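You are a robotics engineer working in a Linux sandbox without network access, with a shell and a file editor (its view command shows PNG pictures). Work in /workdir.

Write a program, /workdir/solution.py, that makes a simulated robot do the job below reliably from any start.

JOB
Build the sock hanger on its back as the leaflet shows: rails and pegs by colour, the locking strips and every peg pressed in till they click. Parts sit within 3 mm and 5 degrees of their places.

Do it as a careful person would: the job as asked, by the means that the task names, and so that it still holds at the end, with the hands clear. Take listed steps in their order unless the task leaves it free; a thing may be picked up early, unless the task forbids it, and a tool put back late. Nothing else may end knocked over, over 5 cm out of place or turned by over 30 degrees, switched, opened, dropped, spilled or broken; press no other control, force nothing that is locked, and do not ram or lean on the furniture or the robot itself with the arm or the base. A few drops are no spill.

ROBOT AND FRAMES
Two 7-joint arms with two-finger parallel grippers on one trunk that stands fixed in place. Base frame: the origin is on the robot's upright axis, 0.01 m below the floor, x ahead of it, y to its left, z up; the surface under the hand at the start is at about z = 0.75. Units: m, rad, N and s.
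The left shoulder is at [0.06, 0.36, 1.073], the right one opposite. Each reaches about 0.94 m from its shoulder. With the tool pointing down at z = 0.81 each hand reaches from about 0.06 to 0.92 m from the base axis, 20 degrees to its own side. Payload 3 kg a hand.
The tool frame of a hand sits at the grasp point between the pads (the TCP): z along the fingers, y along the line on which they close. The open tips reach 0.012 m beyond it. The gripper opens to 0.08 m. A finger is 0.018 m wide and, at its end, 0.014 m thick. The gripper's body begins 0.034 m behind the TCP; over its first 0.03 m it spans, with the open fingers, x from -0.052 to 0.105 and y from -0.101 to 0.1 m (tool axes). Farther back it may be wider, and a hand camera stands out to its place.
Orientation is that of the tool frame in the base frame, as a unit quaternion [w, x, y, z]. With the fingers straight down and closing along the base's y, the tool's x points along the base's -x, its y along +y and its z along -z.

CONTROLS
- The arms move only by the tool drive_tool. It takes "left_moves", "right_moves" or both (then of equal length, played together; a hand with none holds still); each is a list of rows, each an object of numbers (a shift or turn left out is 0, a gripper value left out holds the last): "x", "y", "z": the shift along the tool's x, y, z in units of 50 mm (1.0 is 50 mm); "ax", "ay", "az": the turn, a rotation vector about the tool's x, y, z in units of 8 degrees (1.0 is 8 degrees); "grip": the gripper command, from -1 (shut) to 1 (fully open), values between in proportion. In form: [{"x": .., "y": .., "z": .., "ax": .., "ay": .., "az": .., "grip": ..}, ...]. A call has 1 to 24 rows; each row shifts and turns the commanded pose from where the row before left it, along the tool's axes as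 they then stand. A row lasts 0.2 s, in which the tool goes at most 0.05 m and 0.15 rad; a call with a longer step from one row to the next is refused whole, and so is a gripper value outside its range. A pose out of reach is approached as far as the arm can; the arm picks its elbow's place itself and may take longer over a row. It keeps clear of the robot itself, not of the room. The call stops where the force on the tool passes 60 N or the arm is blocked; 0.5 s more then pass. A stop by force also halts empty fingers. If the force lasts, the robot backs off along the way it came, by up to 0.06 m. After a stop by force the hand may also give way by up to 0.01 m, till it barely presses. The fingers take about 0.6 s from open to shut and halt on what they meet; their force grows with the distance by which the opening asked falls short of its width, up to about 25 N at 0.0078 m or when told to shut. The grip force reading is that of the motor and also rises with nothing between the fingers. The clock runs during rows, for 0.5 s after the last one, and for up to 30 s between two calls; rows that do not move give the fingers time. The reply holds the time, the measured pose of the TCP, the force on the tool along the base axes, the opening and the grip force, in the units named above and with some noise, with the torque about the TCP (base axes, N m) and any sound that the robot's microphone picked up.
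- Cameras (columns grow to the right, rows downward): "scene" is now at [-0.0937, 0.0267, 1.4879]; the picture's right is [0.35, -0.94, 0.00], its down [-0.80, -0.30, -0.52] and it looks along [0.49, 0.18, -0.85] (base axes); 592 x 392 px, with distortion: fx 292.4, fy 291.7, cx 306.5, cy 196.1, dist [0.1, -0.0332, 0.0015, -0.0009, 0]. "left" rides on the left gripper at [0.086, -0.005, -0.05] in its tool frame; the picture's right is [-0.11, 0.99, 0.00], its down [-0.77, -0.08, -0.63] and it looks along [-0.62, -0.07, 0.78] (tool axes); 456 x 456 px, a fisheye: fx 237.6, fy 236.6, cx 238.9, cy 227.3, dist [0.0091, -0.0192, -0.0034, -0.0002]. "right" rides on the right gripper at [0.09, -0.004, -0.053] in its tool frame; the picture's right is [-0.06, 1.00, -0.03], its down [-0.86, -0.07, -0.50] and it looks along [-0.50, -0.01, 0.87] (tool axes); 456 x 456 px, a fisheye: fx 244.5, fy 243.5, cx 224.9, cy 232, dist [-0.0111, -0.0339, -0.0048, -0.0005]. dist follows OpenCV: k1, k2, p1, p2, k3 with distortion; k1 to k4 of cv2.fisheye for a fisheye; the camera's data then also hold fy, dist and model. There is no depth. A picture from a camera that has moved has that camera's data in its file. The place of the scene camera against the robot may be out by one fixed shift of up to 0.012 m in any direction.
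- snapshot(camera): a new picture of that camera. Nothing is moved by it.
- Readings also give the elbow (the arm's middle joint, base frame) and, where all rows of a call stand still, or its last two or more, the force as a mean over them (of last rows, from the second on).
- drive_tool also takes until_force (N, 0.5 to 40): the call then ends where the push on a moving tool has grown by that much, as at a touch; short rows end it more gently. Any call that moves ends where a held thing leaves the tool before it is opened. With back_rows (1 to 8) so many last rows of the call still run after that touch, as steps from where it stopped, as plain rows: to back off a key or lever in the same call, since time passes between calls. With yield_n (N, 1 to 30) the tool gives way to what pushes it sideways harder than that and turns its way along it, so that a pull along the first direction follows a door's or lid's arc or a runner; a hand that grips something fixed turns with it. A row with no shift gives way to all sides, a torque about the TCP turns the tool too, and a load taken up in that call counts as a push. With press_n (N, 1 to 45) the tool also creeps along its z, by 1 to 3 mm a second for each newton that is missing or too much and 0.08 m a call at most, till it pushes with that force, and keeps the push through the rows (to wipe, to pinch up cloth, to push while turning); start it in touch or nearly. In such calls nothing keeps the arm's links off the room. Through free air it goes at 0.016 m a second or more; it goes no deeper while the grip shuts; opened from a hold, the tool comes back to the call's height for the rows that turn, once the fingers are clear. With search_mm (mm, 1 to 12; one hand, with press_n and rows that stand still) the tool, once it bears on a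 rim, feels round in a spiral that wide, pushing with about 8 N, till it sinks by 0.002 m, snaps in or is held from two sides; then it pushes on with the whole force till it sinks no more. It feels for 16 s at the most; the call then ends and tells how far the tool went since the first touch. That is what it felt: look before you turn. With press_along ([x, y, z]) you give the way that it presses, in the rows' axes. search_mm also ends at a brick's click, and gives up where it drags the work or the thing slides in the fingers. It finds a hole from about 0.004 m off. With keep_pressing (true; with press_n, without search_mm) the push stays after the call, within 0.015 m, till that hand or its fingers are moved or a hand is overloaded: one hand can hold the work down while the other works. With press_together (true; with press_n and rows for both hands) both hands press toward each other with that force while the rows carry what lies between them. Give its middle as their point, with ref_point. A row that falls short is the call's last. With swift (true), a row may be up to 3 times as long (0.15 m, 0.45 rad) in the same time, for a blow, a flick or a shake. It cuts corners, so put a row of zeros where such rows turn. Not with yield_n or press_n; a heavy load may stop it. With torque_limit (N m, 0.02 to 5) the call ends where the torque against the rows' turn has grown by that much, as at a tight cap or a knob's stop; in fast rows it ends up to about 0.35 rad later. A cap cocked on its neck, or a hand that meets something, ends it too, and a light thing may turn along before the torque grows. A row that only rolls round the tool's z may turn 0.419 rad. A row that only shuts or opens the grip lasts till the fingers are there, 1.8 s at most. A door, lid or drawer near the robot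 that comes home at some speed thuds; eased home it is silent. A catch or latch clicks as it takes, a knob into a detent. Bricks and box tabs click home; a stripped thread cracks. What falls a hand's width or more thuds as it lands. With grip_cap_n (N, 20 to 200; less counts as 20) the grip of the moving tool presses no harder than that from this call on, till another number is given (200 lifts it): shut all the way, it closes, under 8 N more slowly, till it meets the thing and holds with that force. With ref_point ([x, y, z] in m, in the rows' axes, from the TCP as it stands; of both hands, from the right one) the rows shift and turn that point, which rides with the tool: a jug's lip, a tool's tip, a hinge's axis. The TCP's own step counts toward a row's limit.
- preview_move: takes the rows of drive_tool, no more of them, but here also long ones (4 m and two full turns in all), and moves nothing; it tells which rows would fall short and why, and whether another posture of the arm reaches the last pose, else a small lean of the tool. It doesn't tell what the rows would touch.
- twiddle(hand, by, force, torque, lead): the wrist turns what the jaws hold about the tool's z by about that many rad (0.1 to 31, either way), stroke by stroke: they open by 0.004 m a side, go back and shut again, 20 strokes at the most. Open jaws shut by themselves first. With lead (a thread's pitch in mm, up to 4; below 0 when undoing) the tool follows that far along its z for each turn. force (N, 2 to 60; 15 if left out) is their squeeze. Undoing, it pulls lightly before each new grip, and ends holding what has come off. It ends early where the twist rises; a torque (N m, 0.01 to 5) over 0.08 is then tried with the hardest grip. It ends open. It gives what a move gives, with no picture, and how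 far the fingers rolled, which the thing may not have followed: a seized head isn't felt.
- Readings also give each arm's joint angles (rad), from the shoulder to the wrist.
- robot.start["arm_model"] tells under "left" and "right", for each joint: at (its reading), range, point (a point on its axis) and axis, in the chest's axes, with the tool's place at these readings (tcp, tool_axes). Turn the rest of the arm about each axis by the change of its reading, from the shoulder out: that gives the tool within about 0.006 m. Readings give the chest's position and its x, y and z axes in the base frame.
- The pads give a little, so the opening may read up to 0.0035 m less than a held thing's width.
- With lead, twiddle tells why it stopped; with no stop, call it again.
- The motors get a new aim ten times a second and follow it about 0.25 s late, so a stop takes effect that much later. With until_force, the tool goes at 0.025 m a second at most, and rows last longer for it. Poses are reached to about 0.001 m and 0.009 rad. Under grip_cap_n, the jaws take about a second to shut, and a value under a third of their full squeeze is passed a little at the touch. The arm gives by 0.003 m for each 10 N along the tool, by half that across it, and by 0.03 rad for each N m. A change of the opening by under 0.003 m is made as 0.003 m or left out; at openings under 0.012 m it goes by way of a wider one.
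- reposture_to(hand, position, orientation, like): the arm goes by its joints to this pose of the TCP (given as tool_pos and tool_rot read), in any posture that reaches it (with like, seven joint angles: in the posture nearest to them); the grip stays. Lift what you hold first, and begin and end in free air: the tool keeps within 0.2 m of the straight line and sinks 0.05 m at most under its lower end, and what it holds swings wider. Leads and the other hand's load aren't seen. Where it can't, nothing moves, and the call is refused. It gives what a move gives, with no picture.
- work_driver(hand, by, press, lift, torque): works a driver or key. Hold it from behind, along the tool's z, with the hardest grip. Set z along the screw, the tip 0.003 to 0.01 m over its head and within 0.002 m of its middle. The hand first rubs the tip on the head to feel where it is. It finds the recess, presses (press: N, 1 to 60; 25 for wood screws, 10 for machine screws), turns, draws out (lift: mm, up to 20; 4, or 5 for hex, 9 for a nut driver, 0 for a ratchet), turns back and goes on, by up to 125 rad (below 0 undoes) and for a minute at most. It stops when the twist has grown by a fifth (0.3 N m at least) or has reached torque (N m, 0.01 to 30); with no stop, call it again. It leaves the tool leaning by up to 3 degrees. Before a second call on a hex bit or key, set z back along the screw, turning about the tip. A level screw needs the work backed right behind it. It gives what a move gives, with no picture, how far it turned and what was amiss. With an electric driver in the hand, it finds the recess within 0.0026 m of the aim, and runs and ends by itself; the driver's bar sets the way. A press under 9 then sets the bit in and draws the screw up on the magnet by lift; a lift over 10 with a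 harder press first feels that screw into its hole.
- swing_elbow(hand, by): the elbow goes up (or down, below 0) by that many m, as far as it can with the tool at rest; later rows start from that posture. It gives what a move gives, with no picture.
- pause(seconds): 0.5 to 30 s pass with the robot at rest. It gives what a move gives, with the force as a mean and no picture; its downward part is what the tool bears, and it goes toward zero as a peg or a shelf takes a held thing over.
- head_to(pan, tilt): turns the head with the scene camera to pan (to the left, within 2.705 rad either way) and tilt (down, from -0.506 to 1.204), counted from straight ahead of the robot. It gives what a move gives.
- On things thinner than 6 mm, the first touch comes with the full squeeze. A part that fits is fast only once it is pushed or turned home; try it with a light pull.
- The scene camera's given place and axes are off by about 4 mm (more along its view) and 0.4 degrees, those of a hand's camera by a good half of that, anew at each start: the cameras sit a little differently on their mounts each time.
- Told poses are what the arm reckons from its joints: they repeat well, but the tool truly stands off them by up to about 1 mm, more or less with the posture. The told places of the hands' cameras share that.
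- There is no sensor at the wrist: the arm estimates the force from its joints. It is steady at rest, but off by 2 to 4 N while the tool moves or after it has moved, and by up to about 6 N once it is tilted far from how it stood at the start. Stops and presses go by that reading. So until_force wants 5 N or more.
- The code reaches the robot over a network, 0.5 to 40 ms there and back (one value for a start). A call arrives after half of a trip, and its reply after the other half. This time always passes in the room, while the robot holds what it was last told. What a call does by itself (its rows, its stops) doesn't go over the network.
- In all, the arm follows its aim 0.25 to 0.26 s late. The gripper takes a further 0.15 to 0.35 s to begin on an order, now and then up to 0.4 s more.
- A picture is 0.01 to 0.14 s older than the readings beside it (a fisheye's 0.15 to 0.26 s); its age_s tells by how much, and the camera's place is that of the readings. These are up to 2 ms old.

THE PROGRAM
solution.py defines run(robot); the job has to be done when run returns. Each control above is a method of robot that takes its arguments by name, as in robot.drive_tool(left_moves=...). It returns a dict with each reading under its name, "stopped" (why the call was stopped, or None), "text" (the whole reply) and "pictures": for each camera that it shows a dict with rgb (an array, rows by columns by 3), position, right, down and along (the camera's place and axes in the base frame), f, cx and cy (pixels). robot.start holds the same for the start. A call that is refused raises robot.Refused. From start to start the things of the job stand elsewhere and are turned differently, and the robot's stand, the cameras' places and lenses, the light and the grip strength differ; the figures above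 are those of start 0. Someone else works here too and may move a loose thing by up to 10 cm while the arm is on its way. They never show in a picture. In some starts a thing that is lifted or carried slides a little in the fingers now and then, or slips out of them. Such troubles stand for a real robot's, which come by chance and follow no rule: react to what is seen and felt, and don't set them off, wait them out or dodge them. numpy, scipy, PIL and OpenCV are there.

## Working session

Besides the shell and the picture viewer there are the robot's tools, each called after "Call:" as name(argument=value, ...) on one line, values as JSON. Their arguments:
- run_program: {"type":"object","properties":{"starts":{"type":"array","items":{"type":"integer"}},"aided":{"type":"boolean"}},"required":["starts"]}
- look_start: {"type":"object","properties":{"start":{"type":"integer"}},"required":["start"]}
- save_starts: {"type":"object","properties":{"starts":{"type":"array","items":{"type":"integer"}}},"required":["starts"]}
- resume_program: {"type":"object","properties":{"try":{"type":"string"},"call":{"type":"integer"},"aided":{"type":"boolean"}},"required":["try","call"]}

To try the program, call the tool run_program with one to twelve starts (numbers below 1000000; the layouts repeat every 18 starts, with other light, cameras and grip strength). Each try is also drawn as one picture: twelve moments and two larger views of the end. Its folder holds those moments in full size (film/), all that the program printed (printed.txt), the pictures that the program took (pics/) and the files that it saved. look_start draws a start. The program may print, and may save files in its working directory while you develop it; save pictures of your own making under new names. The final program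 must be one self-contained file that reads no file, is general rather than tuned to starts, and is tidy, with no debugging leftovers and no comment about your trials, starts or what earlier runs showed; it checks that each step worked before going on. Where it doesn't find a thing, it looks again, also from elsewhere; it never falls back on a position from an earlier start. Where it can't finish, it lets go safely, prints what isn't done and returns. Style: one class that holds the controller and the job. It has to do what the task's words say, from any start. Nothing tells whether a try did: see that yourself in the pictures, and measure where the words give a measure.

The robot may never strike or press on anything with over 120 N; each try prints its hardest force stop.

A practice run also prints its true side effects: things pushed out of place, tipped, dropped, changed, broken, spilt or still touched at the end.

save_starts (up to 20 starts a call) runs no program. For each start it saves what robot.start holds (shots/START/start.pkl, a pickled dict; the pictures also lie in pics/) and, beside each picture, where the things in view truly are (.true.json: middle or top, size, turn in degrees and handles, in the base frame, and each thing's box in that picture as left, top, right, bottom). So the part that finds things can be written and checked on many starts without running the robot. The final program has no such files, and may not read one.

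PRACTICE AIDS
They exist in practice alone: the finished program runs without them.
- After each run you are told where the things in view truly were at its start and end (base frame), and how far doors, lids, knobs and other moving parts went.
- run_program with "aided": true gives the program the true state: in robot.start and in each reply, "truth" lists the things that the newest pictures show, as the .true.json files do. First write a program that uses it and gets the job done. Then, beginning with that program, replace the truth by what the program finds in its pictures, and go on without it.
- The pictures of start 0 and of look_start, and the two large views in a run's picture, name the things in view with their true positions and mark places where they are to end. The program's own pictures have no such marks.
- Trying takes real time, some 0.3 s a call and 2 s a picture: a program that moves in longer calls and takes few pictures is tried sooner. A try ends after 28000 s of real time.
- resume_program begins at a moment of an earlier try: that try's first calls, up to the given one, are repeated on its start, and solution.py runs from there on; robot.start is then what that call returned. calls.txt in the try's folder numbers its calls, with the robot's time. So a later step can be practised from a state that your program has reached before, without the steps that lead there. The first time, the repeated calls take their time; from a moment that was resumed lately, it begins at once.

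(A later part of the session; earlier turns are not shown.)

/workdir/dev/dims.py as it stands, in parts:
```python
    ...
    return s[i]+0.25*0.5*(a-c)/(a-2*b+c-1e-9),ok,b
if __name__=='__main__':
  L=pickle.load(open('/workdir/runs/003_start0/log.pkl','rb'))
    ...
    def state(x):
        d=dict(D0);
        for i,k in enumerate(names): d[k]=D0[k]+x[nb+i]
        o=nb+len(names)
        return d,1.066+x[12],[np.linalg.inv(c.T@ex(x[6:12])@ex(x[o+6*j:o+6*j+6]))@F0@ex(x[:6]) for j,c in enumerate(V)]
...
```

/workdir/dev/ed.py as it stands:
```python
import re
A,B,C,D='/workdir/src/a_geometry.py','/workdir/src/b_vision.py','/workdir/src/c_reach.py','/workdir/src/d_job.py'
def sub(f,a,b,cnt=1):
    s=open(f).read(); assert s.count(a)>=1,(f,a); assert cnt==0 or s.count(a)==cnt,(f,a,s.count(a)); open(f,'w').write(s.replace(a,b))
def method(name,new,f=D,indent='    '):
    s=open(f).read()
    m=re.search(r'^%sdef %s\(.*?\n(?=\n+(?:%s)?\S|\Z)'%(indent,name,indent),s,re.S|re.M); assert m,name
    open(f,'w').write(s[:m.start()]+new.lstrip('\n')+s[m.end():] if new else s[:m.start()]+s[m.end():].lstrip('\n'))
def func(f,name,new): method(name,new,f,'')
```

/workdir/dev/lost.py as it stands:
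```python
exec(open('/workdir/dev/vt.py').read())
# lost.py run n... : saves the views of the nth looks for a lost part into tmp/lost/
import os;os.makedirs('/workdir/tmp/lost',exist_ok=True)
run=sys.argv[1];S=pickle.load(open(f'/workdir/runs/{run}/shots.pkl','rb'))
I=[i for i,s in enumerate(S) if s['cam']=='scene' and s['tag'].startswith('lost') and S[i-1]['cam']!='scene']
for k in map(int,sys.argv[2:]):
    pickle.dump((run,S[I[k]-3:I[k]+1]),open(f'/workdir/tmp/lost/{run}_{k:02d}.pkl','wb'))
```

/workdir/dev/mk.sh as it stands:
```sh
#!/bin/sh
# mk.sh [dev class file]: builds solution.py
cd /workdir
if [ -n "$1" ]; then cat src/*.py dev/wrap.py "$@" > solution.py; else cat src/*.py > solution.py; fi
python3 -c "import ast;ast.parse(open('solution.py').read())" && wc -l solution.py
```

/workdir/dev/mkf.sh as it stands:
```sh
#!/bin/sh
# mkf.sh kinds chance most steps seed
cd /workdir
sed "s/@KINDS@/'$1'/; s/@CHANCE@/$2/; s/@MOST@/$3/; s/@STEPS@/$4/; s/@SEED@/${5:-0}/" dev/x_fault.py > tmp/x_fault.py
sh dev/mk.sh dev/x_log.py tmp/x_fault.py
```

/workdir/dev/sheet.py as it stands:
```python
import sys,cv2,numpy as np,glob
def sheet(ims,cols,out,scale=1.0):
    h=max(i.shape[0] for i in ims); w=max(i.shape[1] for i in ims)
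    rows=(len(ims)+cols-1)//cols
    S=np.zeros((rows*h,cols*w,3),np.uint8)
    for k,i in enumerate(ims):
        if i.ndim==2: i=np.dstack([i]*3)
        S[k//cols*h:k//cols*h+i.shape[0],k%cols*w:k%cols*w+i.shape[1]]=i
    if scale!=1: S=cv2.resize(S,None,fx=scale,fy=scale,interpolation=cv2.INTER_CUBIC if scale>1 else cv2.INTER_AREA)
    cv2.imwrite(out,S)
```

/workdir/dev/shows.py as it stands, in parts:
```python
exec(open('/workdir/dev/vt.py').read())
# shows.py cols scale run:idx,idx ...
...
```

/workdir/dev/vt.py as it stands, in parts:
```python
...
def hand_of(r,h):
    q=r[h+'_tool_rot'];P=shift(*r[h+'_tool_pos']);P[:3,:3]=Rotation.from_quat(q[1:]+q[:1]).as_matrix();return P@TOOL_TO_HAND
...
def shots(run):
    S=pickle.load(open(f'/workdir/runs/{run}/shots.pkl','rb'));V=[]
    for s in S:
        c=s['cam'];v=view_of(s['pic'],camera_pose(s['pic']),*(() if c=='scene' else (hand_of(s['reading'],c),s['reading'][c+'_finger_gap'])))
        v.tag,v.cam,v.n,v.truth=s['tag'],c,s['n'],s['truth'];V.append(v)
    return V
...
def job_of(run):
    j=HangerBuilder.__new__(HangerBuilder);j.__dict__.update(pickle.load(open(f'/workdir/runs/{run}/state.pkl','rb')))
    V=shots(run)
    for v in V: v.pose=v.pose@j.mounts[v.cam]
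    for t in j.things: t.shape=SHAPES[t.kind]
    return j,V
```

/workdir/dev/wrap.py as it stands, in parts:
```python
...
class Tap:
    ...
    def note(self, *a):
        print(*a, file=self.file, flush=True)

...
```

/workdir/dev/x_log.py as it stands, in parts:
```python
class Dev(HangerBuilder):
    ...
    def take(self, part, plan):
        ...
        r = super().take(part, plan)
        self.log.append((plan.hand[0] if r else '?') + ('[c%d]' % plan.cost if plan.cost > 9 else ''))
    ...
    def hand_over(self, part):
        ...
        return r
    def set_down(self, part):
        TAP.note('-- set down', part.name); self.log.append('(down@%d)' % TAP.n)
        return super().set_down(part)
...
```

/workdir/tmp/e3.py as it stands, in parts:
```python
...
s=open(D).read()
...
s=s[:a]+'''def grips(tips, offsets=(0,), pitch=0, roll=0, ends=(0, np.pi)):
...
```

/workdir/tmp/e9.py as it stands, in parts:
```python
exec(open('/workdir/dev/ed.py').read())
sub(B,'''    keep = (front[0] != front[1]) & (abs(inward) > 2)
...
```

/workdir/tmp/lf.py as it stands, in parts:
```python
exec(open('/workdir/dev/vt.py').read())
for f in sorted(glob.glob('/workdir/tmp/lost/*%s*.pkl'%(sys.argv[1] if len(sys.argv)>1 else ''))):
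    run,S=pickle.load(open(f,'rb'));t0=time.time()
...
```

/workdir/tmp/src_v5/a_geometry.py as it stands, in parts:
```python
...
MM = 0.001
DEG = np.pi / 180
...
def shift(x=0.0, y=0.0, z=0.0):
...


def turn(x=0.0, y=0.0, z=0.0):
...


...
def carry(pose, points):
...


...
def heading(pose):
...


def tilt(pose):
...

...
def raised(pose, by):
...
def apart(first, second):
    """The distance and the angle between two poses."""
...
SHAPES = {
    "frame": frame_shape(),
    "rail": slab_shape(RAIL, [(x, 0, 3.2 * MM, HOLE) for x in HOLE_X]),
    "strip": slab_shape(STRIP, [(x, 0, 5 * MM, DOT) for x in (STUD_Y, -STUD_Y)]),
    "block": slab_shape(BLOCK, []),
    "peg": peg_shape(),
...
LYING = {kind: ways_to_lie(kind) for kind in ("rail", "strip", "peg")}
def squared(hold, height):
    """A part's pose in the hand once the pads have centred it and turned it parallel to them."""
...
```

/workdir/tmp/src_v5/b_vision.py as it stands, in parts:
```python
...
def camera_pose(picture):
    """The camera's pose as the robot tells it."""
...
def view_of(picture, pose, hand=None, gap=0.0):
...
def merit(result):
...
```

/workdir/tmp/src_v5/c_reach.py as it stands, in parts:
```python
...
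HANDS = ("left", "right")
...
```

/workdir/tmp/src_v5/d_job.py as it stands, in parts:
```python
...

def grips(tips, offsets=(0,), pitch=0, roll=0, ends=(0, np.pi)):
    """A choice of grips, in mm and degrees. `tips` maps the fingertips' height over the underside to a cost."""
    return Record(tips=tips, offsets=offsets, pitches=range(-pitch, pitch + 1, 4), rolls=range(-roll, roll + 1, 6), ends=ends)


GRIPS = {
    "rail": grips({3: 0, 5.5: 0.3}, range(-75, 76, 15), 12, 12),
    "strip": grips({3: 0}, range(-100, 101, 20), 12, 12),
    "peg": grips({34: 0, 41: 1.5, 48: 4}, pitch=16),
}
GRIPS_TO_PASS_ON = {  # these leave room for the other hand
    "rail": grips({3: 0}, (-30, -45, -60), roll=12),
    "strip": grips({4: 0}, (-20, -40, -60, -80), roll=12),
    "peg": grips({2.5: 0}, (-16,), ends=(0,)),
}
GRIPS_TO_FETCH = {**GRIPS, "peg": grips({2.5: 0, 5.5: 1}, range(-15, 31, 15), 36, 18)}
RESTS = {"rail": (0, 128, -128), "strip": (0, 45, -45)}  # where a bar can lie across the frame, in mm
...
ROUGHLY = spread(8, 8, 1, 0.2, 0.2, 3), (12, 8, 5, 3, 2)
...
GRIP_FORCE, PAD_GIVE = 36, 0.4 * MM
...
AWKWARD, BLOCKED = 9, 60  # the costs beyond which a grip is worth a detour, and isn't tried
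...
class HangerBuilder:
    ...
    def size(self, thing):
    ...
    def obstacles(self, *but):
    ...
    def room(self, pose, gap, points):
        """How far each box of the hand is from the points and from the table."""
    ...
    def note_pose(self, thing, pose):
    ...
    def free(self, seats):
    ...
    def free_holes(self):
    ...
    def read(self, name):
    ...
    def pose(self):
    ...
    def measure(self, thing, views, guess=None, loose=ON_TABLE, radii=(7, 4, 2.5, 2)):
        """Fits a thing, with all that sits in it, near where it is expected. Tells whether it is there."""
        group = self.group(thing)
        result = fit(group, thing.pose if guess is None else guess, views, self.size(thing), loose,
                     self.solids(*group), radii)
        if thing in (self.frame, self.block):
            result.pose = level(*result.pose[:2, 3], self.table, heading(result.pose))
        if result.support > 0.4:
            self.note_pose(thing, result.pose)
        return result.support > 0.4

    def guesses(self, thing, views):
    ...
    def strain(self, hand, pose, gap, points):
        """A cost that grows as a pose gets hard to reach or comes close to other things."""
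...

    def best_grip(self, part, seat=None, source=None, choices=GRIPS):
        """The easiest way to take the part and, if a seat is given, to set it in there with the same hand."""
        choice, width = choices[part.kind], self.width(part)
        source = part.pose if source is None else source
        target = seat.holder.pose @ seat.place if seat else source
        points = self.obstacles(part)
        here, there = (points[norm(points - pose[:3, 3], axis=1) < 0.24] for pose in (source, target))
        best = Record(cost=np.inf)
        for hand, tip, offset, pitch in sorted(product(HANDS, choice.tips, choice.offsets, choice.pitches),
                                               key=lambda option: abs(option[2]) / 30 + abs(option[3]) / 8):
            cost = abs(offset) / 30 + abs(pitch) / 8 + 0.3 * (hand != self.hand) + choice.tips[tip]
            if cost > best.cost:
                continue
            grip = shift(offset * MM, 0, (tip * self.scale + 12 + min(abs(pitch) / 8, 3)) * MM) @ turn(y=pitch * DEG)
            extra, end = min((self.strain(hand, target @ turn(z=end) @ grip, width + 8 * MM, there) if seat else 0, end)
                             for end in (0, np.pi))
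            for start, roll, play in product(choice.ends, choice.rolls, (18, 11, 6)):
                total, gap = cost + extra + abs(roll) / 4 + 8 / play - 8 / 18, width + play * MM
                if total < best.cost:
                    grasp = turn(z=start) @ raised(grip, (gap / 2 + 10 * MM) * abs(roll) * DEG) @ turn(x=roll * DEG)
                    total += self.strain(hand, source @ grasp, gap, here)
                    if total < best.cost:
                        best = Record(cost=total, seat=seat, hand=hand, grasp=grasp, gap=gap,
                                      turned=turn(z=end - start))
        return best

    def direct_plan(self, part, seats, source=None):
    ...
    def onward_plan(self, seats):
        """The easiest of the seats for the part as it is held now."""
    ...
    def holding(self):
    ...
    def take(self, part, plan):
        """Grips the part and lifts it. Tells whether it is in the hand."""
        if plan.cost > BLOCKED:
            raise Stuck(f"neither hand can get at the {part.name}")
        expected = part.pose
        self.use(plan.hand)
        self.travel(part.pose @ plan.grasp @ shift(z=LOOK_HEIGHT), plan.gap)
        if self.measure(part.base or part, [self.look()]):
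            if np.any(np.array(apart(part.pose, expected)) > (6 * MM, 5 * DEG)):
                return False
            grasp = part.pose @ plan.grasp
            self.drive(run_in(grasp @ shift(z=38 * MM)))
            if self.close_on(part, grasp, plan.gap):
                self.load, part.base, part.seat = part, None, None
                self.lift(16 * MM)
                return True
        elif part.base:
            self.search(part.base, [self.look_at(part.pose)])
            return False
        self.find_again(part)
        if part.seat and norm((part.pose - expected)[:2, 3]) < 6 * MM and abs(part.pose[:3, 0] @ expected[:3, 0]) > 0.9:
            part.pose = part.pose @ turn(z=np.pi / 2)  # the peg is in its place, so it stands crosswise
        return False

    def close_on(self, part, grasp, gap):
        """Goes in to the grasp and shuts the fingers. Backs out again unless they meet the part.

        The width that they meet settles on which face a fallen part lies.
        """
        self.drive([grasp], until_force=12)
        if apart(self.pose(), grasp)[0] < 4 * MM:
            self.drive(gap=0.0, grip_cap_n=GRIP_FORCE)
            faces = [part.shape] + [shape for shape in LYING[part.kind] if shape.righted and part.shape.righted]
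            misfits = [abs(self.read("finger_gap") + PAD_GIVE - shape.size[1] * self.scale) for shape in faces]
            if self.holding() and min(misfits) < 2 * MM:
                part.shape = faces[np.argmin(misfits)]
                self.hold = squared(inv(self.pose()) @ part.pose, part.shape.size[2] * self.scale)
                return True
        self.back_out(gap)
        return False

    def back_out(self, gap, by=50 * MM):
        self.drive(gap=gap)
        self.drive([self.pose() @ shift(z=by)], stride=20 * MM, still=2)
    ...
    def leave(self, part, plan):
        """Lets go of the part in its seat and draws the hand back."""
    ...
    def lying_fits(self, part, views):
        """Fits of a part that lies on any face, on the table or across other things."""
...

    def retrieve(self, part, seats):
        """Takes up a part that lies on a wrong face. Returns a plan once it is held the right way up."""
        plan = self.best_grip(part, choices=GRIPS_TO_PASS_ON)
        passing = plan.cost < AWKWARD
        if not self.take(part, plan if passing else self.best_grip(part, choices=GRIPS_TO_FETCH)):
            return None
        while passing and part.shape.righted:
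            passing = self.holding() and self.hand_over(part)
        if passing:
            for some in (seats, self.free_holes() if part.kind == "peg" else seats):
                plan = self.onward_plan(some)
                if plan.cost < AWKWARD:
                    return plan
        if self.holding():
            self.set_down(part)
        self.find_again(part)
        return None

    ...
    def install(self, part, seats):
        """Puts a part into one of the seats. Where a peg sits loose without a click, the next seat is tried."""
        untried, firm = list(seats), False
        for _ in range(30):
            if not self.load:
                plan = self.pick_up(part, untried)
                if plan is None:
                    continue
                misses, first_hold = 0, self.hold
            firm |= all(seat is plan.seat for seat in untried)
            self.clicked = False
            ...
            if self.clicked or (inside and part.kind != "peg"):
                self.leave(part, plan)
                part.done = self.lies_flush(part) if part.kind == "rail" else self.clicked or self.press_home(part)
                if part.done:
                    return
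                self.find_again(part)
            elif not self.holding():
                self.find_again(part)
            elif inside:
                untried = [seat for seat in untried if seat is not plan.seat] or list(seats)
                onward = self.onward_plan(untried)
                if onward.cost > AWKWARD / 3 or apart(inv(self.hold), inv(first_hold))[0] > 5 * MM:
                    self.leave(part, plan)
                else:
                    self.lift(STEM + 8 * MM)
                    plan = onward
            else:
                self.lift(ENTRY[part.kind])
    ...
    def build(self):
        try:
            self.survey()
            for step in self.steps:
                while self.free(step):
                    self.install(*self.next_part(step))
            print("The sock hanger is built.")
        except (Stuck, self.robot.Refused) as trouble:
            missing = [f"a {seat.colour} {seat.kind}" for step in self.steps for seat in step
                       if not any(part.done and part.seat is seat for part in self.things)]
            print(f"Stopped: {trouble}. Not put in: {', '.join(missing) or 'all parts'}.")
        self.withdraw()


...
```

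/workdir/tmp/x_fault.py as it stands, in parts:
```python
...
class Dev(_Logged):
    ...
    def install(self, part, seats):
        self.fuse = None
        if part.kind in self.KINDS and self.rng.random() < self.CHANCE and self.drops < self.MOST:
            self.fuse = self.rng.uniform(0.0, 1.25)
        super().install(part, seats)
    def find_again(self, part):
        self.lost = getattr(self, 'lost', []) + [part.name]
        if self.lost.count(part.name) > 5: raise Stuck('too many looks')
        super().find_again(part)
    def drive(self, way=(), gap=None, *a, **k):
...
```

```bash
cd /workdir && python3 dev/tr.py 024_start60 "== green peg 5" 8; cat runs/02[0-7]_*/printed.txt | grep -o "[bygp]P[^ ]*{slid[^}]*}[^ ]*" | head -50
```

```text
== green peg 5
-- take green peg 5 left 1.22 [0. 0. 47.49 0. 0. 0.] gap 30.5 to green rail [-54.27 0. 4.8 0. 0. 0.]
333 l 24 538.3 -206.5 860.0 y -170.7 L-0.2 -0.1 F [-3.0 -0.4 -0.5] g30.4 0.1 
334 l 6 537.9 -238.8 855.4 y 174.0 L-0.2 -0.4 F [-0.2 -0.4 1.1] g30.4 0.1 
335 snapshot left #64 take green peg 5
 fit wood block 7 v 1 at [487.5 -179.4 750.4] 40.8 d [0.39 0.04 0.18 -0.03 0.03 -0.04] sup 0.90 share 0.96 n 123
336 l 2 538.6 -238.5 843.5 y 174.3 L-0.1 0.2 F [-1.2 0.1 1.1] g30.4 0.0 
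337 l 1 uf12 538.3 -239.2 804.9 y 174.3 L-0.1 0.3 F [-0.9 -1.0 -0.8] g30.4 0.1 
338 l 1 {'grip_cap_n': 36} 538.8 -238.8 805.2 y 174.3 L-0.0 0.1 F [-0.8 -0.2 0.0] g12.6 36.1 
339 l 3 538.9 -238.4 820.3 y 174.3 L-0.0 0.1 F [-1.3 -0.2 0.1] g12.6 36.4  | [-0.2 -0.2 -0.1] t1/0.0
340 l 24 520.0 -173.3 895.4 y -148.7 L0.2 -0.3 F [-0.5 -0.8 -1.5] g0.0 0.0 STOP stopped in row 7 (left hand): the held thing left the tool 
gPl{slid@370 1 4 t2}!
gPl.^f1.2f-0.2f0.4f-0.7f0.4f0.1f1.0f-1.9^f2.1f-2.0^f1.9f0.4f0.1f-0.8f0.3f0.0f-0.0f-1.0{slid@622 -2 2 t15}^f-6.8....{slid@709
yPl.{slid@271 3 1 t2}!
gPrs-4{slid@424 -0 3 t0}!
pPr{slid@487 -0 4 t0}!
yPl.{slid@264 -1 3 t0}!
gPr.l{slid@368 0 4 t0}!
gPl{slid@392 1 4 t0}!
pPl{slid@424 3 1 t4}.!
```

```bash
cd /workdir && for a in "022_start44 149" "022_start52 116" "024_start55 141" "024_start63 85" "027_start72 52" "027_start72 262"; do set -- $a; echo $a; python3 dev/tr.py $1 $2 3 | cut -c1-170; done; grep -l "LOST" runs/0[01]*/trace.txt runs/02[0-4]*/trace.txt
```

```text
022_start44 149
149 l 1 {'grip_cap_n': 36} 762.7 19.0 756.6 y -104.5 L-0.3 -7.5 F [-1.5 2.8 1.9] g19.2 31.4 
150 l 3 763.8 18.9 773.0 y -104.5 L-0.1 -7.5 F [0.3 1.8 1.2] g14.4 0.1 STOP stopped in row 3 (left hand): the held thing left the tool 
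151 l 9 685.9 -2.8 829.3 y -102.0 L0.5 -7.5 F [0.8 1.5 -0.3] g0.0 49.0 
 hold changed [0. 0. 0. 0. 0. -0.]
-- LOST orange strip 2
022_start52 116
116 l 1 {'grip_cap_n': 36} 459.3 683.3 766.3 y 119.6 L-0.1 -0.2 F [-1.1 1.0 -1.0] g16.0 32.0 
117 l 3 459.2 683.6 781.7 y 119.7 L-0.1 -0.2 F [-0.5 -0.4 -0.6] g16.0 31.8  | [-0.7 -0.7 0.4] t0/0.1
118 l 21 472.9 471.2 804.1 y 82.9 L-0.2 -0.0 F [0.0 0.6 -1.4] g0.0 30.6 STOP stopped in row 7 (left hand): the held thing left the tool 
024_start55 141
141 l 1 {'grip_cap_n': 36} 540.8 419.2 763.8 y -3.6 L0.0 -0.2 F [1.5 -0.7 2.7] g19.0 36.0 
142 l 3 540.1 419.3 779.0 y -3.6 L0.0 -0.1 F [-1.0 -0.6 0.4] g19.0 36.3 
143 l 16 568.5 331.5 799.3 y -24.2 L-0.2 -0.0 F [-0.6 -0.4 1.6] g1.9 0.0 STOP stopped in row 4 (left hand): the held thing left the tool 
024_start63 85
85 l 1 {'grip_cap_n': 36} 546.3 184.9 763.9 y 8.6 L-6.8 -0.3 F [0.3 -0.5 -0.4] g14.6 36.4 
86 l 3 546.6 185.0 780.1 y 8.6 L-6.7 -0.3 F [0.1 -1.1 -2.6] g14.6 36.3  | [-0.1 0.5 0.2] t10/6.5
87 l 12 520.5 -51.5 821.1 y 0.2 L0.2 -0.0 F [0.4 0.1 0.5] g1.8 0.0 STOP stopped in row 10 (left hand): the held thing left the tool 
027_start72 52
52 l 1 {'grip_cap_n': 36} 393.2 782.0 765.1 y 18.1 L-0.0 -0.2 F [0.2 -0.9 -1.1] g16.5 30.5 
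53 l 3 393.4 782.0 781.2 y 18.1 L-0.0 -0.2 F [0.5 0.5 -1.6] g16.5 30.4  | [-0.9 0.1 -0.1] t0/0.1
54 l 16 403.3 690.7 820.8 y 17.1 L0.0 0.2 F [0.4 -0.2 -0.5] g0.0 0.0 STOP stopped in row 5 (left hand): the held thing left the tool 
027_start72 262
262 l 1 {'grip_cap_n': 36} 366.7 519.8 765.0 y 8.9 L0.2 0.1 F [1.2 0.7 -0.1] g20.8 29.8 
263 l 3 366.5 519.8 780.8 y 8.9 L0.2 0.1 F [1.6 0.9 -1.4] g20.8 30.3 
264 l 22 474.3 379.2 838.2 y -43.2 L-0.1 0.2 F [0.2 0.2 0.3] g0.0 37.0 STOP stopped in row 9 (left hand): the held thing left the tool 
runs/022_start44/trace.txt
runs/024_start55/trace.txt
runs/024_start60/trace.txt
runs/024_start63/trace.txt
```

```bash
cd /workdir && grep -h -A1 "snapshot.*take" runs/028_*/trace.txt | grep "fit.* peg 1 v 1" | cut -c1-170; cat > tmp/e1.py <<'E'
exec(open('/workdir/dev/ed.py').read())
sub(D,'''def grips(tips, offsets=(0,), pitch=0, roll=0, ends=(0, np.pi)):
    """A choice of grips, in mm and degrees. `tips` maps the fingertips' height over the underside to a cost."""
    return Record(tips=tips, offsets=offsets, pitches=range(-pitch, pitch + 1, 4), rolls=range(-roll, roll + 1, 6), ends=ends)
''','''def grips(tips, offsets=(0,), pitch=0, roll=0, yaws=(0, 180)):
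    """A choice of grips, in mm and degrees. `tips` maps the fingertips' height over the underside to a cost."""
    return Record(tips=tips, offsets=offsets, pitches=range(-pitch, pitch + 1, 4),
                  rolls=range(-roll, roll + 1, 6), yaws=np.array(yaws) * DEG)
''')
sub(D,'(-16,), ends=(0,))','(-16,), yaws=(0,))')
sub(D,'''GRIPS_TO_FETCH = {**GRIPS, "peg": grips({2.5: 0, 5.5: 1}, range(-15, 31, 15), 36, 18)}''',
'''GRIPS_TO_FETCH = {**GRIPS, "peg": grips({2.5: 0, 5: 1}, (-16, 0, 12, 24), 36, 12,
                                        [end + skew for end in (0, 180) for skew in (0, 20, -20, 40, -40)])}''')
method('best_grip','''
    def best_grip(self, part, seat=None, source=None, choices=GRIPS, ignoring=()):
        """The easiest way to take the part and, if a seat is given, to set it in there with the same hand."""
        choice, width = choices[part.kind], self.width(part)
        source = part.pose if source is None else source
        target = seat.holder.pose @ seat.place if seat else source
        points, highest = self.obstacles(part, *ignoring), (part.shape.size[2] - 4 * MM) * self.scale
        here, there = (points[norm(points - pose[:3, 3], axis=1) < 0.24] for pose in (source, target))
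        best = Record(cost=np.inf)
        for hand, tip, offset, pitch in sorted(product(HANDS, choice.tips, choice.offsets, choice.pitches),
                                               key=lambda option: abs(option[2]) / 30 + abs(option[3]) / 8):
            cost = abs(offset) / 30 + abs(pitch) / 8 + 0.3 * (hand != self.hand) + choice.tips[tip]
            if cost > best.cost:
                continue
            grip = shift(offset * MM, 0, (tip * self.scale + 12 + min(abs(pitch) / 8, 3)) * MM) @ turn(y=pitch * DEG)
            extra, end = min((self.strain(hand, target @ turn(z=end) @ grip, width + 8 * MM, there) if seat else 0, end)
                             for end in (0, np.pi))
            for yaw, roll, play in product(choice.yaws, choice.rolls, (18, 11, 6)):
                skew = abs(np.tan(yaw))
                total = cost + extra + abs(roll) / 4 + 3 * skew + 8 / play - 8 / 18
                gap = width + (play + 26 * skew) * MM
                rise = (gap / 2 + 10 * MM) * abs(roll) * DEG
                if total < best.cost and tip * MM * self.scale + rise < highest:
                    grasp = turn(z=yaw) @ raised(grip, rise) @ turn(x=roll * DEG)
                    total += self.strain(hand, source @ grasp, gap, here)
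                    if total < best.cost:
                        best = Record(cost=total, seat=seat, hand=hand, grasp=grasp, gap=gap, turned=turn(z=end - yaw))
        return best
''')
E
python3 tmp/e1.py; python3 dev/lost.py 028_start77 3 4; python3 dev/lost.py 028_start78 0 1 2 4; python3 dev/lost.py 028_start79 0 1 3 4; python3 dev/lost.py 028_start80 1 2 5; ls tmp/lost; python3 tmp/lf.py 028
```

```text
      fit yellow peg 1 v 1 at [ 479.6 -113.7  750.3] 159.5 d [ 0.41  0.12  1.09  0.01  0.09 -0.22] sup 0.52 share 0.83 n 115
      fit yellow peg 1 v 1 at [ 441.4 -129.5  748.6] -35.1 d [ 1.62 -0.33  0.34 -0.    0.03  1.36] sup 0.24 share 0.72 n 105
      fit yellow peg 1 v 1 at [ 438.1 -127.3  748.7] -35.4 d [-2.35 -0.46  0.09 -0.01  0.03  0.97] sup 0.42 share 0.79 n 105
      fit yellow peg 1 v 1 at [498.5 103.3 761.9] -97.4 d [ 0.01  0.82 -0.78 -0.    0.05 -0.03] sup 0.33 share 0.87 n 95
      fit yellow peg 1 v 1 at [497.7 102.6 761. ] -98.0 d [ 1.24 -0.31  0.18 -0.    0.03  0.16] sup 0.54 share 0.88 n 85
      fit yellow peg 1 v 1 at [498.3 102.6 760.5] -96.1 d [ 0.95 -0.15 -0.51  0.01  0.06 -0.51] sup 0.29 share 0.87 n 95
      fit yellow peg 1 v 1 at [499.4 102.1 760.5] -94.8 d [ 1.59  0.09  0.1   0.01  0.03 -0.07] sup 0.51 share 0.91 n 95
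      fit yellow peg 1 v 1 at [498.2 102.1 760.4] -96.2 d [ 1.57 -0.61  0.06 -0.    0.04  0.26] sup 0.47 share 0.88 n 95
      fit blue peg 1 v 1 at [507.5 126.6 755.1] -147.7 d [-1.23 -0.21 -0.06 -0.02 -0.05 -0.06] sup 0.58 share 0.69 n 99
      fit blue peg 1 v 1 at [508.1 127.6 753.8] -147.7 d [-2.41 -1.73 -0.72 -0.04  0.01 -0.86] sup 0.49 share 0.68 n 105
      fit blue peg 1 v 1 at [469.3 137.  756.7] -168.0 d [ 0.9   0.32 -0.85  0.   -0.02 -0.01] sup 0.40 share 0.60 n 110
      fit blue peg 1 v 1 at [470.5 137.5 754.6] -168.4 d [-0.45 -0.2  -0.98 -0.01 -0.03 -0.1 ] sup 0.61 share 0.66 n 110
      fit blue peg 1 v 1 at [474.2 129.6 752.8] -176.8 d [-1.09 -0.61 -0.44  0.02 -0.02 -0.45] sup 0.46 share 0.69 n 110
      fit blue peg 1 v 1 at [710.4  47.8 755.4] 108.4 d [ 0.81 -0.01  0.42  0.    0.01  0.32] sup 0.64 share 0.69 n 121
      fit blue peg 1 v 1 at [722.   44.1 754.6] 106.0 d [ 1.27 -0.55  0.62 -0.02  0.07 -1.26] sup 0.60 share 0.72 n 110
      fit blue peg 1 v 1 at [708.5  43.7 753.2] 127.0 d [ 0.7  -0.07 -0.58 -0.   -0.01 -0.03] sup 0.62 share 0.80 n 94
      fit blue peg 1 v 1 at [718.7  34.1 746.5] 137.5 d [-0.22 -0.05  0.14 -0.05 -0.02  0.49] sup 0.84 share 0.93 n 101
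      fit blue peg 1 v 1 at [723.5  30.1 745.9] 131.8 d [-4.29  1.97 -1.08  0.02 -0.01  0.1 ] sup 0.37 share 0.48 n 89
      fit blue peg 1 v 1 at [ 572.8 -398.7  756.3] -43.4 d [-0.07 -0.66 -0.39 -0.02 -0.01  0.09] sup 0.50 share 0.75 n 110
      fit blue peg 1 v 1 at [ 571.9 -399.3  755.2] -43.4 d [-0.24 -0.42 -0.08  0.01 -0.04  0.02] sup 0.60 share 0.76 n 110
      fit blue peg 1 v 1 at [ 570.6 -402.6  754.1] -45.4 d [ 0.83 -0.68 -0.62 -0.02  0.03  0.45] sup 0.51 share 0.60 n 95
      fit blue peg 1 v 1 at [ 566.3 -406.3  755.4] -55.0 d [ 0.26 -1.06 -0.47 -0.02 -0.   -0.36] sup 0.55 share 0.68 n 77
      fit blue peg 1 v 1 at [ 554.  -415.2  755.5] -77.1 d [-0.26 -0.42  0.38 -0.02  0.03  0.44] sup 0.50 share 0.66 n 105
025_start58_00.pkl
026_start72_00.pkl
026_start72_01.pkl
026_start73_00.pkl
026_start73_01.pkl
026_start73_02.pkl
026_start73_03.pkl
026_start73_04.pkl
026_start73_05.pkl
026_start74_00.pkl
026_start74_04.pkl
026_start74_05.pkl
026_start74_06.pkl
026_start74_07.pkl
026_start75_00.pkl
026_start75_01.pkl
026_start75_04.pkl
026_start75_05.pkl
026_start75_09.pkl
028_start77_03.pkl
028_start77_04.pkl
028_start78_00.pkl
028_start78_01.pkl
028_start78_02.pkl
028_start78_04.pkl
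028_start79_00.pkl
028_start79_01.pkl
028_start79_03.pkl
028_start79_04.pkl
028_start80_01.pkl
028_start80_02.pkl
028_start80_05.pkl
77_03 true [] f0 1.51 mk0.00 t0 z-1 | f1 0.86 mk0.00 t0 z-0 16s
77_04 true [] f0 1.34 mk0.00 t0 z-1 | f1 0.79 mk0.00 t6 z5 16s
78_00 true [] f1 1.43 mk0.00 t0 z6 | f0 0.91 mk0.00 t0 z-0 16s
78_01 true [] f1 1.43 mk0.00 t10 z8 | f0 1.06 mk0.00 t22 z4 16s
78_02 true [] f1 1.55 mk0.00 t7 z9 | f0 0.94 mk0.00 t23 z2 16s
78_04 true [] f1 0.98 mk0.00 t17 z11 | f0 0.92 mk0.00 t34 z4 16s
79_00 true [] f1 1.27 mk0.00 t9 z28 | f0 1.16 mk0.00 t0 z22 15s
79_01 true [] f1 1.41 mk0.00 t6 z31 | f0 1.07 mk0.00 t0 z23 14s
79_03 true [] f1 1.32 mk0.00 t0 z-0 | f0 0.83 mk0.00 t0 z-2 16s
79_04 true [] f1 1.31 mk0.00 t0 z0 | f0 0.92 mk0.00 t0 z21 15s
80_01 true [] f1 0.81 mk0.00 t3 z7 | f0 0.68 mk0.00 t4 z5 16s
80_02 true [] f1 1.50 mk0.00 t0 z8 | f0 1.12 mk0.00 t7 z5 15s
80_05 true [] f1 1.27 mk0.00 t0 z8 | f0 1.23 mk0.00 t4 z5 15s
```

```bash
cd /workdir && grep -A45 "snapshot scene #63" runs/028_start80/trace.txt | cut -c7-150 | head -46 | awk '{print $2,$3,$8,$9,$10,$11,$12,$(NF-4),$(NF-2),$NF}' | paste - - | column -t | head -24; cat > tmp/lf2.py <<'E'
exec(open('/workdir/dev/vt.py').read())
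def case(f):
    run,S=pickle.load(open(f,'rb'))
    j=HangerBuilder.__new__(HangerBuilder);j.__dict__.update(pickle.load(open(f'/workdir/runs/{run}/state.pkl','rb')))
    for t in j.things: t.shape=SHAPES[t.kind]
    V=[view_of(s['pic'],camera_pose(s['pic'])@j.mounts[s['cam']],*(() if s['cam']=='scene' else (hand_of(s['reading'],s['cam']),s['reading'][s['cam']+'_finger_gap']))) for s in S]
    part=next(t for t in j.things if t.name==S[0]['tag'][5:]);j.look=lambda c:V[3]
    part.base=None
    j.measure(j.frame,V[:3],None,*ROUGHLY);j.measure(j.block,V[:3])
    T=[t for s in S for t in s['truth'] if t['name'].startswith(part.colour) and 'peg' in t['name'] and t['tilt']>40]
    return j,part,V[:3],T[0] if T else None
if __name__=='__main__':
  for f in sorted(glob.glob('/workdir/tmp/lost/*%s*.pkl'%sys.argv[1])):
    j,part,vs,T=case(f);t0=time.time()
    R=sorted(j.lying_fits(part,vs),key=lambda r:-(merit(r)-min(tilt(r.pose),.1)))
    print(f[-9:-4],'true t',T and T['tilt'],'z %.0f'%((T['centre'][2]-j.table)*1e3) if T else '','%.0fs'%(time.time()-t0))
    for r in R[:int(sys.argv[2])]:
        mid=r.pose@shift(z=r.shape.size[2]/2*j.scale)
        print('    f%d sup %.2f sh %.2f n%d t%.0f'%([s is r.shape for s in LYING['peg']].index(True),r.support,r.share,r.count,tilt(r.pose)/DEG),'err',np.round(carry(inv(mid),T['centre'])*1e3,1) if T else '')
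E
python3 tmp/lf2.py 028 2
```

```text
77_03 true t 93 z 10 18s
    f0 sup 0.65 sh 0.86 n266 t0 err [ 0.2 -0.7  0.5]
    f0 sup 0.65 sh 0.86 n266 t0 err [ 0.2 -0.7  0.5]
77_04 true t 93 z 10 17s
    f0 sup 0.50 sh 0.84 n261 t0 err [ 0.1 -0.7  0.2]
    f0 sup 0.50 sh 0.84 n261 t0 err [ 0.1 -0.7  0.2]
78_00 true t 90 z 13 16s
    f1 sup 0.70 sh 0.74 n287 t0 err [-0.2 -1.3  0.6]
    f1 sup 0.68 sh 0.73 n287 t0 err [-0.2 -1.3  0.5]
78_01 true t 90 z 13 17s
    f1 sup 0.70 sh 0.81 n262 t8 err [-0.8 -1.3  1.4]
    f1 sup 0.65 sh 0.71 n288 t0 err [ 0.2 -1.1  0.2]
78_02 true t 97 z 11 17s
    f1 sup 0.77 sh 0.88 n245 t7 err [-0.4 -0.4 -3.9]
    f1 sup 0.74 sh 0.87 n245 t7 err [-0.4 -0.4 -4. ]
78_04 true t 97 z 11 17s
    f1 sup 0.72 sh 0.80 n189 t6 err [-0.2 -0.2 -0.5]
    f1 sup 0.69 sh 0.71 n228 t0 err [ 0.7 -0.3 -0.3]
79_00 true t 75 z 12 20s
    f1 sup 0.54 sh 0.86 n274 t14 err [-0.2 -0.3 -1.3]
    f1 sup 0.54 sh 0.86 n276 t14 err [-0.2 -0.3 -1.3]
79_01 true t 77 z 11 20s
    f1 sup 0.79 sh 0.86 n314 t15 err [ 0.3 -0.  -1.2]
    f1 sup 0.79 sh 0.86 n314 t15 err [ 0.2 -0.1 -1.2]
79_03 true t 91 z 5 18s
    f1 sup 0.65 sh 0.68 n276 t0 err [0.2 0.5 0. ]
    f1 sup 0.64 sh 0.68 n276 t0 err [0.2 0.5 0. ]
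79_04 true t 91 z 5 17s
    f1 sup 0.64 sh 0.67 n313 t0 err [-0.4  0.4 -0.6]
    f1 sup 0.64 sh 0.66 n313 t0 err [-0.4  0.4 -0.6]
80_01 true t 91 z 22 17s
    f1 sup 0.80 sh 0.86 n267 t4 err [ 0.1 -0.5 -0.7]
    f1 sup 0.78 sh 0.85 n293 t3 err [ 0.  -0.4 -0.2]
80_02 true t 91 z 22 17s
    f1 sup 0.74 sh 0.80 n265 t1 err [ 0.3 -0.7  0.8]
    f1 sup 0.73 sh 0.84 n225 t7 err [ 0.4 -1.  -1.2]
80_05 true t 91 z 22 17s
    f1 sup 0.84 sh 0.93 n200 t4 err [ 0.3 -0.8  0.9]
    f1 sup 0.84 sh 0.93 n200 t4 err [ 0.3 -0.8  1. ]bash: column: command not found
```

```bash
cd /workdir && cat > tmp/e2.py <<'E'
exec(open('/workdir/dev/ed.py').read())
sub(D,'''        if result.support > 0.4:
            self.note_pose(thing, result.pose)
        return result.support > 0.4
''','''        seen = (result.share if thing.kind == "peg" else result.support) > 0.4
        if seen:
            self.note_pose(thing, result.pose)
        return seen
''')
method('close_on','''
    def close_on(self, part, grasp, gap):
        """Goes in to the grasp and shuts the fingers. Backs out again unless they meet the part.

        The width that they meet settles on which face a fallen part lies, except on a peg's tapered flanks.
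        """
        self.drive([grasp], until_force=12)
        if apart(self.pose(), grasp)[0] < 4 * MM:
            self.drive(gap=0.0, grip_cap_n=GRIP_FORCE)
            faces = [part.shape] + [shape for shape in LYING[part.kind] if shape.righted and part.shape.righted]
            misfits = [abs(self.read("finger_gap") + PAD_GIVE - shape.size[1] * self.scale) for shape in faces]
            fitting, tapered = min(misfits) < 2 * MM, part.shape is LYING["peg"][1]
            if self.holding() and (fitting or tapered):
                part.shape = part.shape if tapered else faces[np.argmin(misfits)]
                self.hold = squared(inv(self.pose()) @ part.pose, part.shape.size[2] * self.scale)
                return True
        self.back_out(gap)
        return False
''')
method('retrieve','''
    def make_room(self, part):
        """Stands the loose pegs elsewhere that keep the hands from a fallen peg."""
        loose = [peg for peg in self.things if peg.seat and not peg.done]
        plan = self.best_grip(part, choices=GRIPS_TO_FETCH, ignoring=loose)

        def in_way(pose):
            points = carry(pose, SHAPES["peg"].hull * self.scale)
            return self.room(part.pose @ plan.grasp, plan.gap, points).min() < 4 * MM

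        for peg in loose if plan.cost < BLOCKED else ():
            holes = [hole for hole in self.free_holes()
                     if hole.colour not in (peg.colour, part.colour) and not in_way(hole.holder.pose @ hole.place)]
            if in_way(peg.pose) and self.direct_plan(peg, holes).cost < BLOCKED:
                self.install(peg, holes)

    def retrieve(self, part, seats):
        """Takes up a part that lies on a wrong face. Returns a plan once it is held the right way up."""
        if part.kind == "peg" and self.best_grip(part, choices=GRIPS_TO_FETCH).cost > AWKWARD:
            self.make_room(part)
        plan = self.best_grip(part, choices=GRIPS_TO_PASS_ON)
        passing = plan.cost < AWKWARD
        if not self.take(part, plan if passing else self.best_grip(part, choices=GRIPS_TO_FETCH)):
            return None
        while passing and part.shape.righted:
            passing = self.holding() and self.hand_over(part)
        if passing:
            for some in (seats, self.free_holes() if part.kind == "peg" else seats):
                plan = self.onward_plan(some)
                if plan.cost < AWKWARD:
                    return plan
        if self.holding():
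            self.set_down(part)
        self.find_again(part)
        return None
''')
sub(D,'''        """Puts a part into one of the seats. Where a peg sits loose without a click, the next seat is tried."""
''','''        """Puts a part into one of the seats. Where a peg doesn't click in its own rail, the next seat is tried."""
''')
sub(D,'''            elif inside:
                untried =''','''            elif inside and plan.seat in seats and plan.seat.colour != part.colour:
                self.leave(part, plan)
                return
            elif inside:
                untried =''')
sub(D,'''            for step in self.steps:
                while self.free(step):''','''            for step in self.steps:
                for guest in [peg for peg in self.things if peg.seat in step]:
                    self.install(guest, self.free(self.stands))
                while self.free(step):''')
sub(D,'''missing = [f"a {seat.colour} {seat.kind}" for''','''missing = [f"{seat.colour} {seat.kind}" for''')
sub('/workdir/dev/x_log.py','''    def set_down(self, part):''','''    def make_room(self, part):
        TAP.note('-- make room', part.name); self.log.append('[room@%d' % TAP.n)
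        super().make_room(part); self.log.append(']')
    def set_down(self, part):''')
sub('/workdir/dev/x_fault.py',"if part.kind in self.KINDS and","if seats[0].colour == part.colour and part.kind in self.KINDS and")
sub('/workdir/dev/x_fault.py',"> 5: raise","> 7: raise")
E
python3 tmp/e2.py; cat > tmp/bg.py <<'E'
__name__='x'
exec(open('/workdir/tmp/lf2.py').read())
for f in sorted(glob.glob('/workdir/tmp/lost/*%s*.pkl'%sys.argv[1])):
    c=f.replace('lost/','lostfit_')
    j,part,vs,T=case(f)
    try: k,pose=pickle.load(open(c,'rb'))
    except Exception:
        r=max(j.lying_fits(part,vs),key=lambda r:(merit(r)-min(tilt(r.pose),.1)));k,pose=[s is r.shape for s in LYING['peg']].index(True),r.pose;pickle.dump((k,pose),open(c,'wb'))
    part.shape,part.pose,part.seat=LYING['peg'][k],pose,None
    out=[]
    for ign in ((),[p for p in j.things if p.seat and not p.done]):
        t0=time.time();p=j.best_grip(part,choices=GRIPS_TO_FETCH,ignoring=ign)
        out.append('%.1f %s yaw%.0f %s gap %.0f %.0fs'%(p.cost,np.round(p.grasp[:3,3]*1e3),heading(p.grasp)/DEG,np.round(six(turn(z=-heading(p.grasp))@p.grasp)[3:5]),p.gap*1e3,time.time()-t0))
    print(f[-9:-4],'pass %.1f'%j.best_grip(part,choices=GRIPS_TO_PASS_ON).cost,*out,sep=' | ',flush=True)
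E
python3 tmp/bg.py 028
```

```text
77_03 | pass 1.7 | 1.1 [ 0.  0. 17.] yaw0 [0. 0.] gap 30 0s | 1.1 [ 0.  0. 17.] yaw0 [0. 0.] gap 30 0s
77_04 | pass 1.3 | 0.8 [ 0.  0. 15.] yaw0 [0. 0.] gap 30 0s | 0.8 [ 0.  0. 15.] yaw0 [0. 0.] gap 30 0s
78_00 | pass 92.5 | 3.9 [12.  0. 15.] yaw0 [0. 4.] gap 27 6s | 3.9 [12.  0. 15.] yaw0 [0. 4.] gap 27 6s
78_01 | pass 94.2 | 7.1 [12.  0. 17.] yaw0 [-6.  0.] gap 27 26s | 7.1 [12.  0. 17.] yaw0 [-6.  0.] gap 27 27s
78_02 | pass 118.3 | 3.5 [-18. -15.  15.] yaw-140 [0. 0.] gap 61 5s | 3.5 [-18. -15.  15.] yaw-140 [0. 0.] gap 61 5s
78_04 | pass 156.9 | 3.8 [-18. -15.  15.] yaw-140 [0. 0.] gap 61 6s | 3.8 [-18. -15.  15.] yaw-140 [0. 0.] gap 61 6s
79_00 | pass 102.0 | 7.3 [ 12. -10.  17.] yaw140 [ -0. -24.] gap 52 25s | 0.2 [ 0.  0. 14.] yaw0 [0. 0.] gap 37 0s
79_01 | pass 136.8 | 6.0 [15. -5. 17.] yaw160 [ -0. -24.] gap 47 19s | 1.4 [ 0.  0. 14.] yaw-20 [0. 0.] gap 47 0s
79_03 | pass 161.2 | 13.1 [ 12. -10.  20.] yaw141 [  6. -12.] gap 59 28s | 3.2 [ 0.  0. 14.] yaw-40 [0. 0.] gap 59 2s
79_04 | pass 179.0 | 14.5 [ 12. -10.  15.] yaw140 [-0. -8.] gap 47 28s | 2.8 [ 0.  0. 14.] yaw-40 [0. 0.] gap 59 2s
80_01 | pass 53.8 | 22.4 [15. -5. 22.] yaw159 [ 6. 20.] gap 36 18s | 1.4 [ 0.  0. 17.] yaw0 [0. 0.] gap 38 0s
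80_02 | pass 68.1 | 22.2 [ 0.  0. 20.] yaw1 [-6. 16.] gap 38 18s | 1.4 [ 0.  0. 17.] yaw0 [0. 0.] gap 38 0s
80_05 | pass 73.7 | 29.8 [-16.   0.  21.] yaw0 [-6.  8.] gap 31 16s | 2.0 [ 0.  0. 18.] yaw0 [-6.  0.] gap 38 0s
```

```bash
cd /workdir && cat > tmp/e3.py <<'E'
exec(open('/workdir/dev/ed.py').read())
method('make_room','''
    def make_room(self, part):
        """Stands the loose pegs elsewhere that keep the hands from a fallen peg. Tells whether any did."""
        loose = [peg for peg in self.things if peg.seat and not peg.done]
        plan, moved = self.best_grip(part, choices=GRIPS_TO_FETCH, ignoring=loose), False

        def in_way(pose):
            points = carry(pose, SHAPES["peg"].hull * self.scale)
            return plan.cost < BLOCKED and self.room(part.pose @ plan.grasp, plan.gap, points).min() < 4 * MM

        for peg in loose:
            holes = [hole for hole in self.free_holes()
                     if hole.colour not in (peg.colour, part.colour) and not in_way(hole.holder.pose @ hole.place)]
            if in_way(peg.pose) and self.direct_plan(peg, holes).cost < BLOCKED:
                self.install(peg, holes)
                moved = True
        return moved
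''')
sub(D,'''        if part.kind == "peg" and self.best_grip(part, choices=GRIPS_TO_FETCH).cost > AWKWARD:
            self.make_room(part)
        plan = self.best_grip(part, choices=GRIPS_TO_PASS_ON)
        passing = plan.cost < AWKWARD
        if not self.take(part, plan if passing else self.best_grip(part, choices=GRIPS_TO_FETCH)):
            return None
''','''        plan = self.best_grip(part, choices=GRIPS_TO_PASS_ON)
        passing = plan.cost < AWKWARD
        if not passing:
            plan = self.best_grip(part, choices=GRIPS_TO_FETCH)
        if (part.kind == "peg" and plan.cost > AWKWARD and self.make_room(part)) or not self.take(part, plan):
            return None
''')
sub('/workdir/dev/x_log.py',"super().make_room(part); self.log.append(']')","r = super().make_room(part); self.log.append(']')\n        return r")
E
python3 tmp/e3.py; sh dev/mkf.sh "peg" 0.5 4 6
```

```text
1696 solution.py
```

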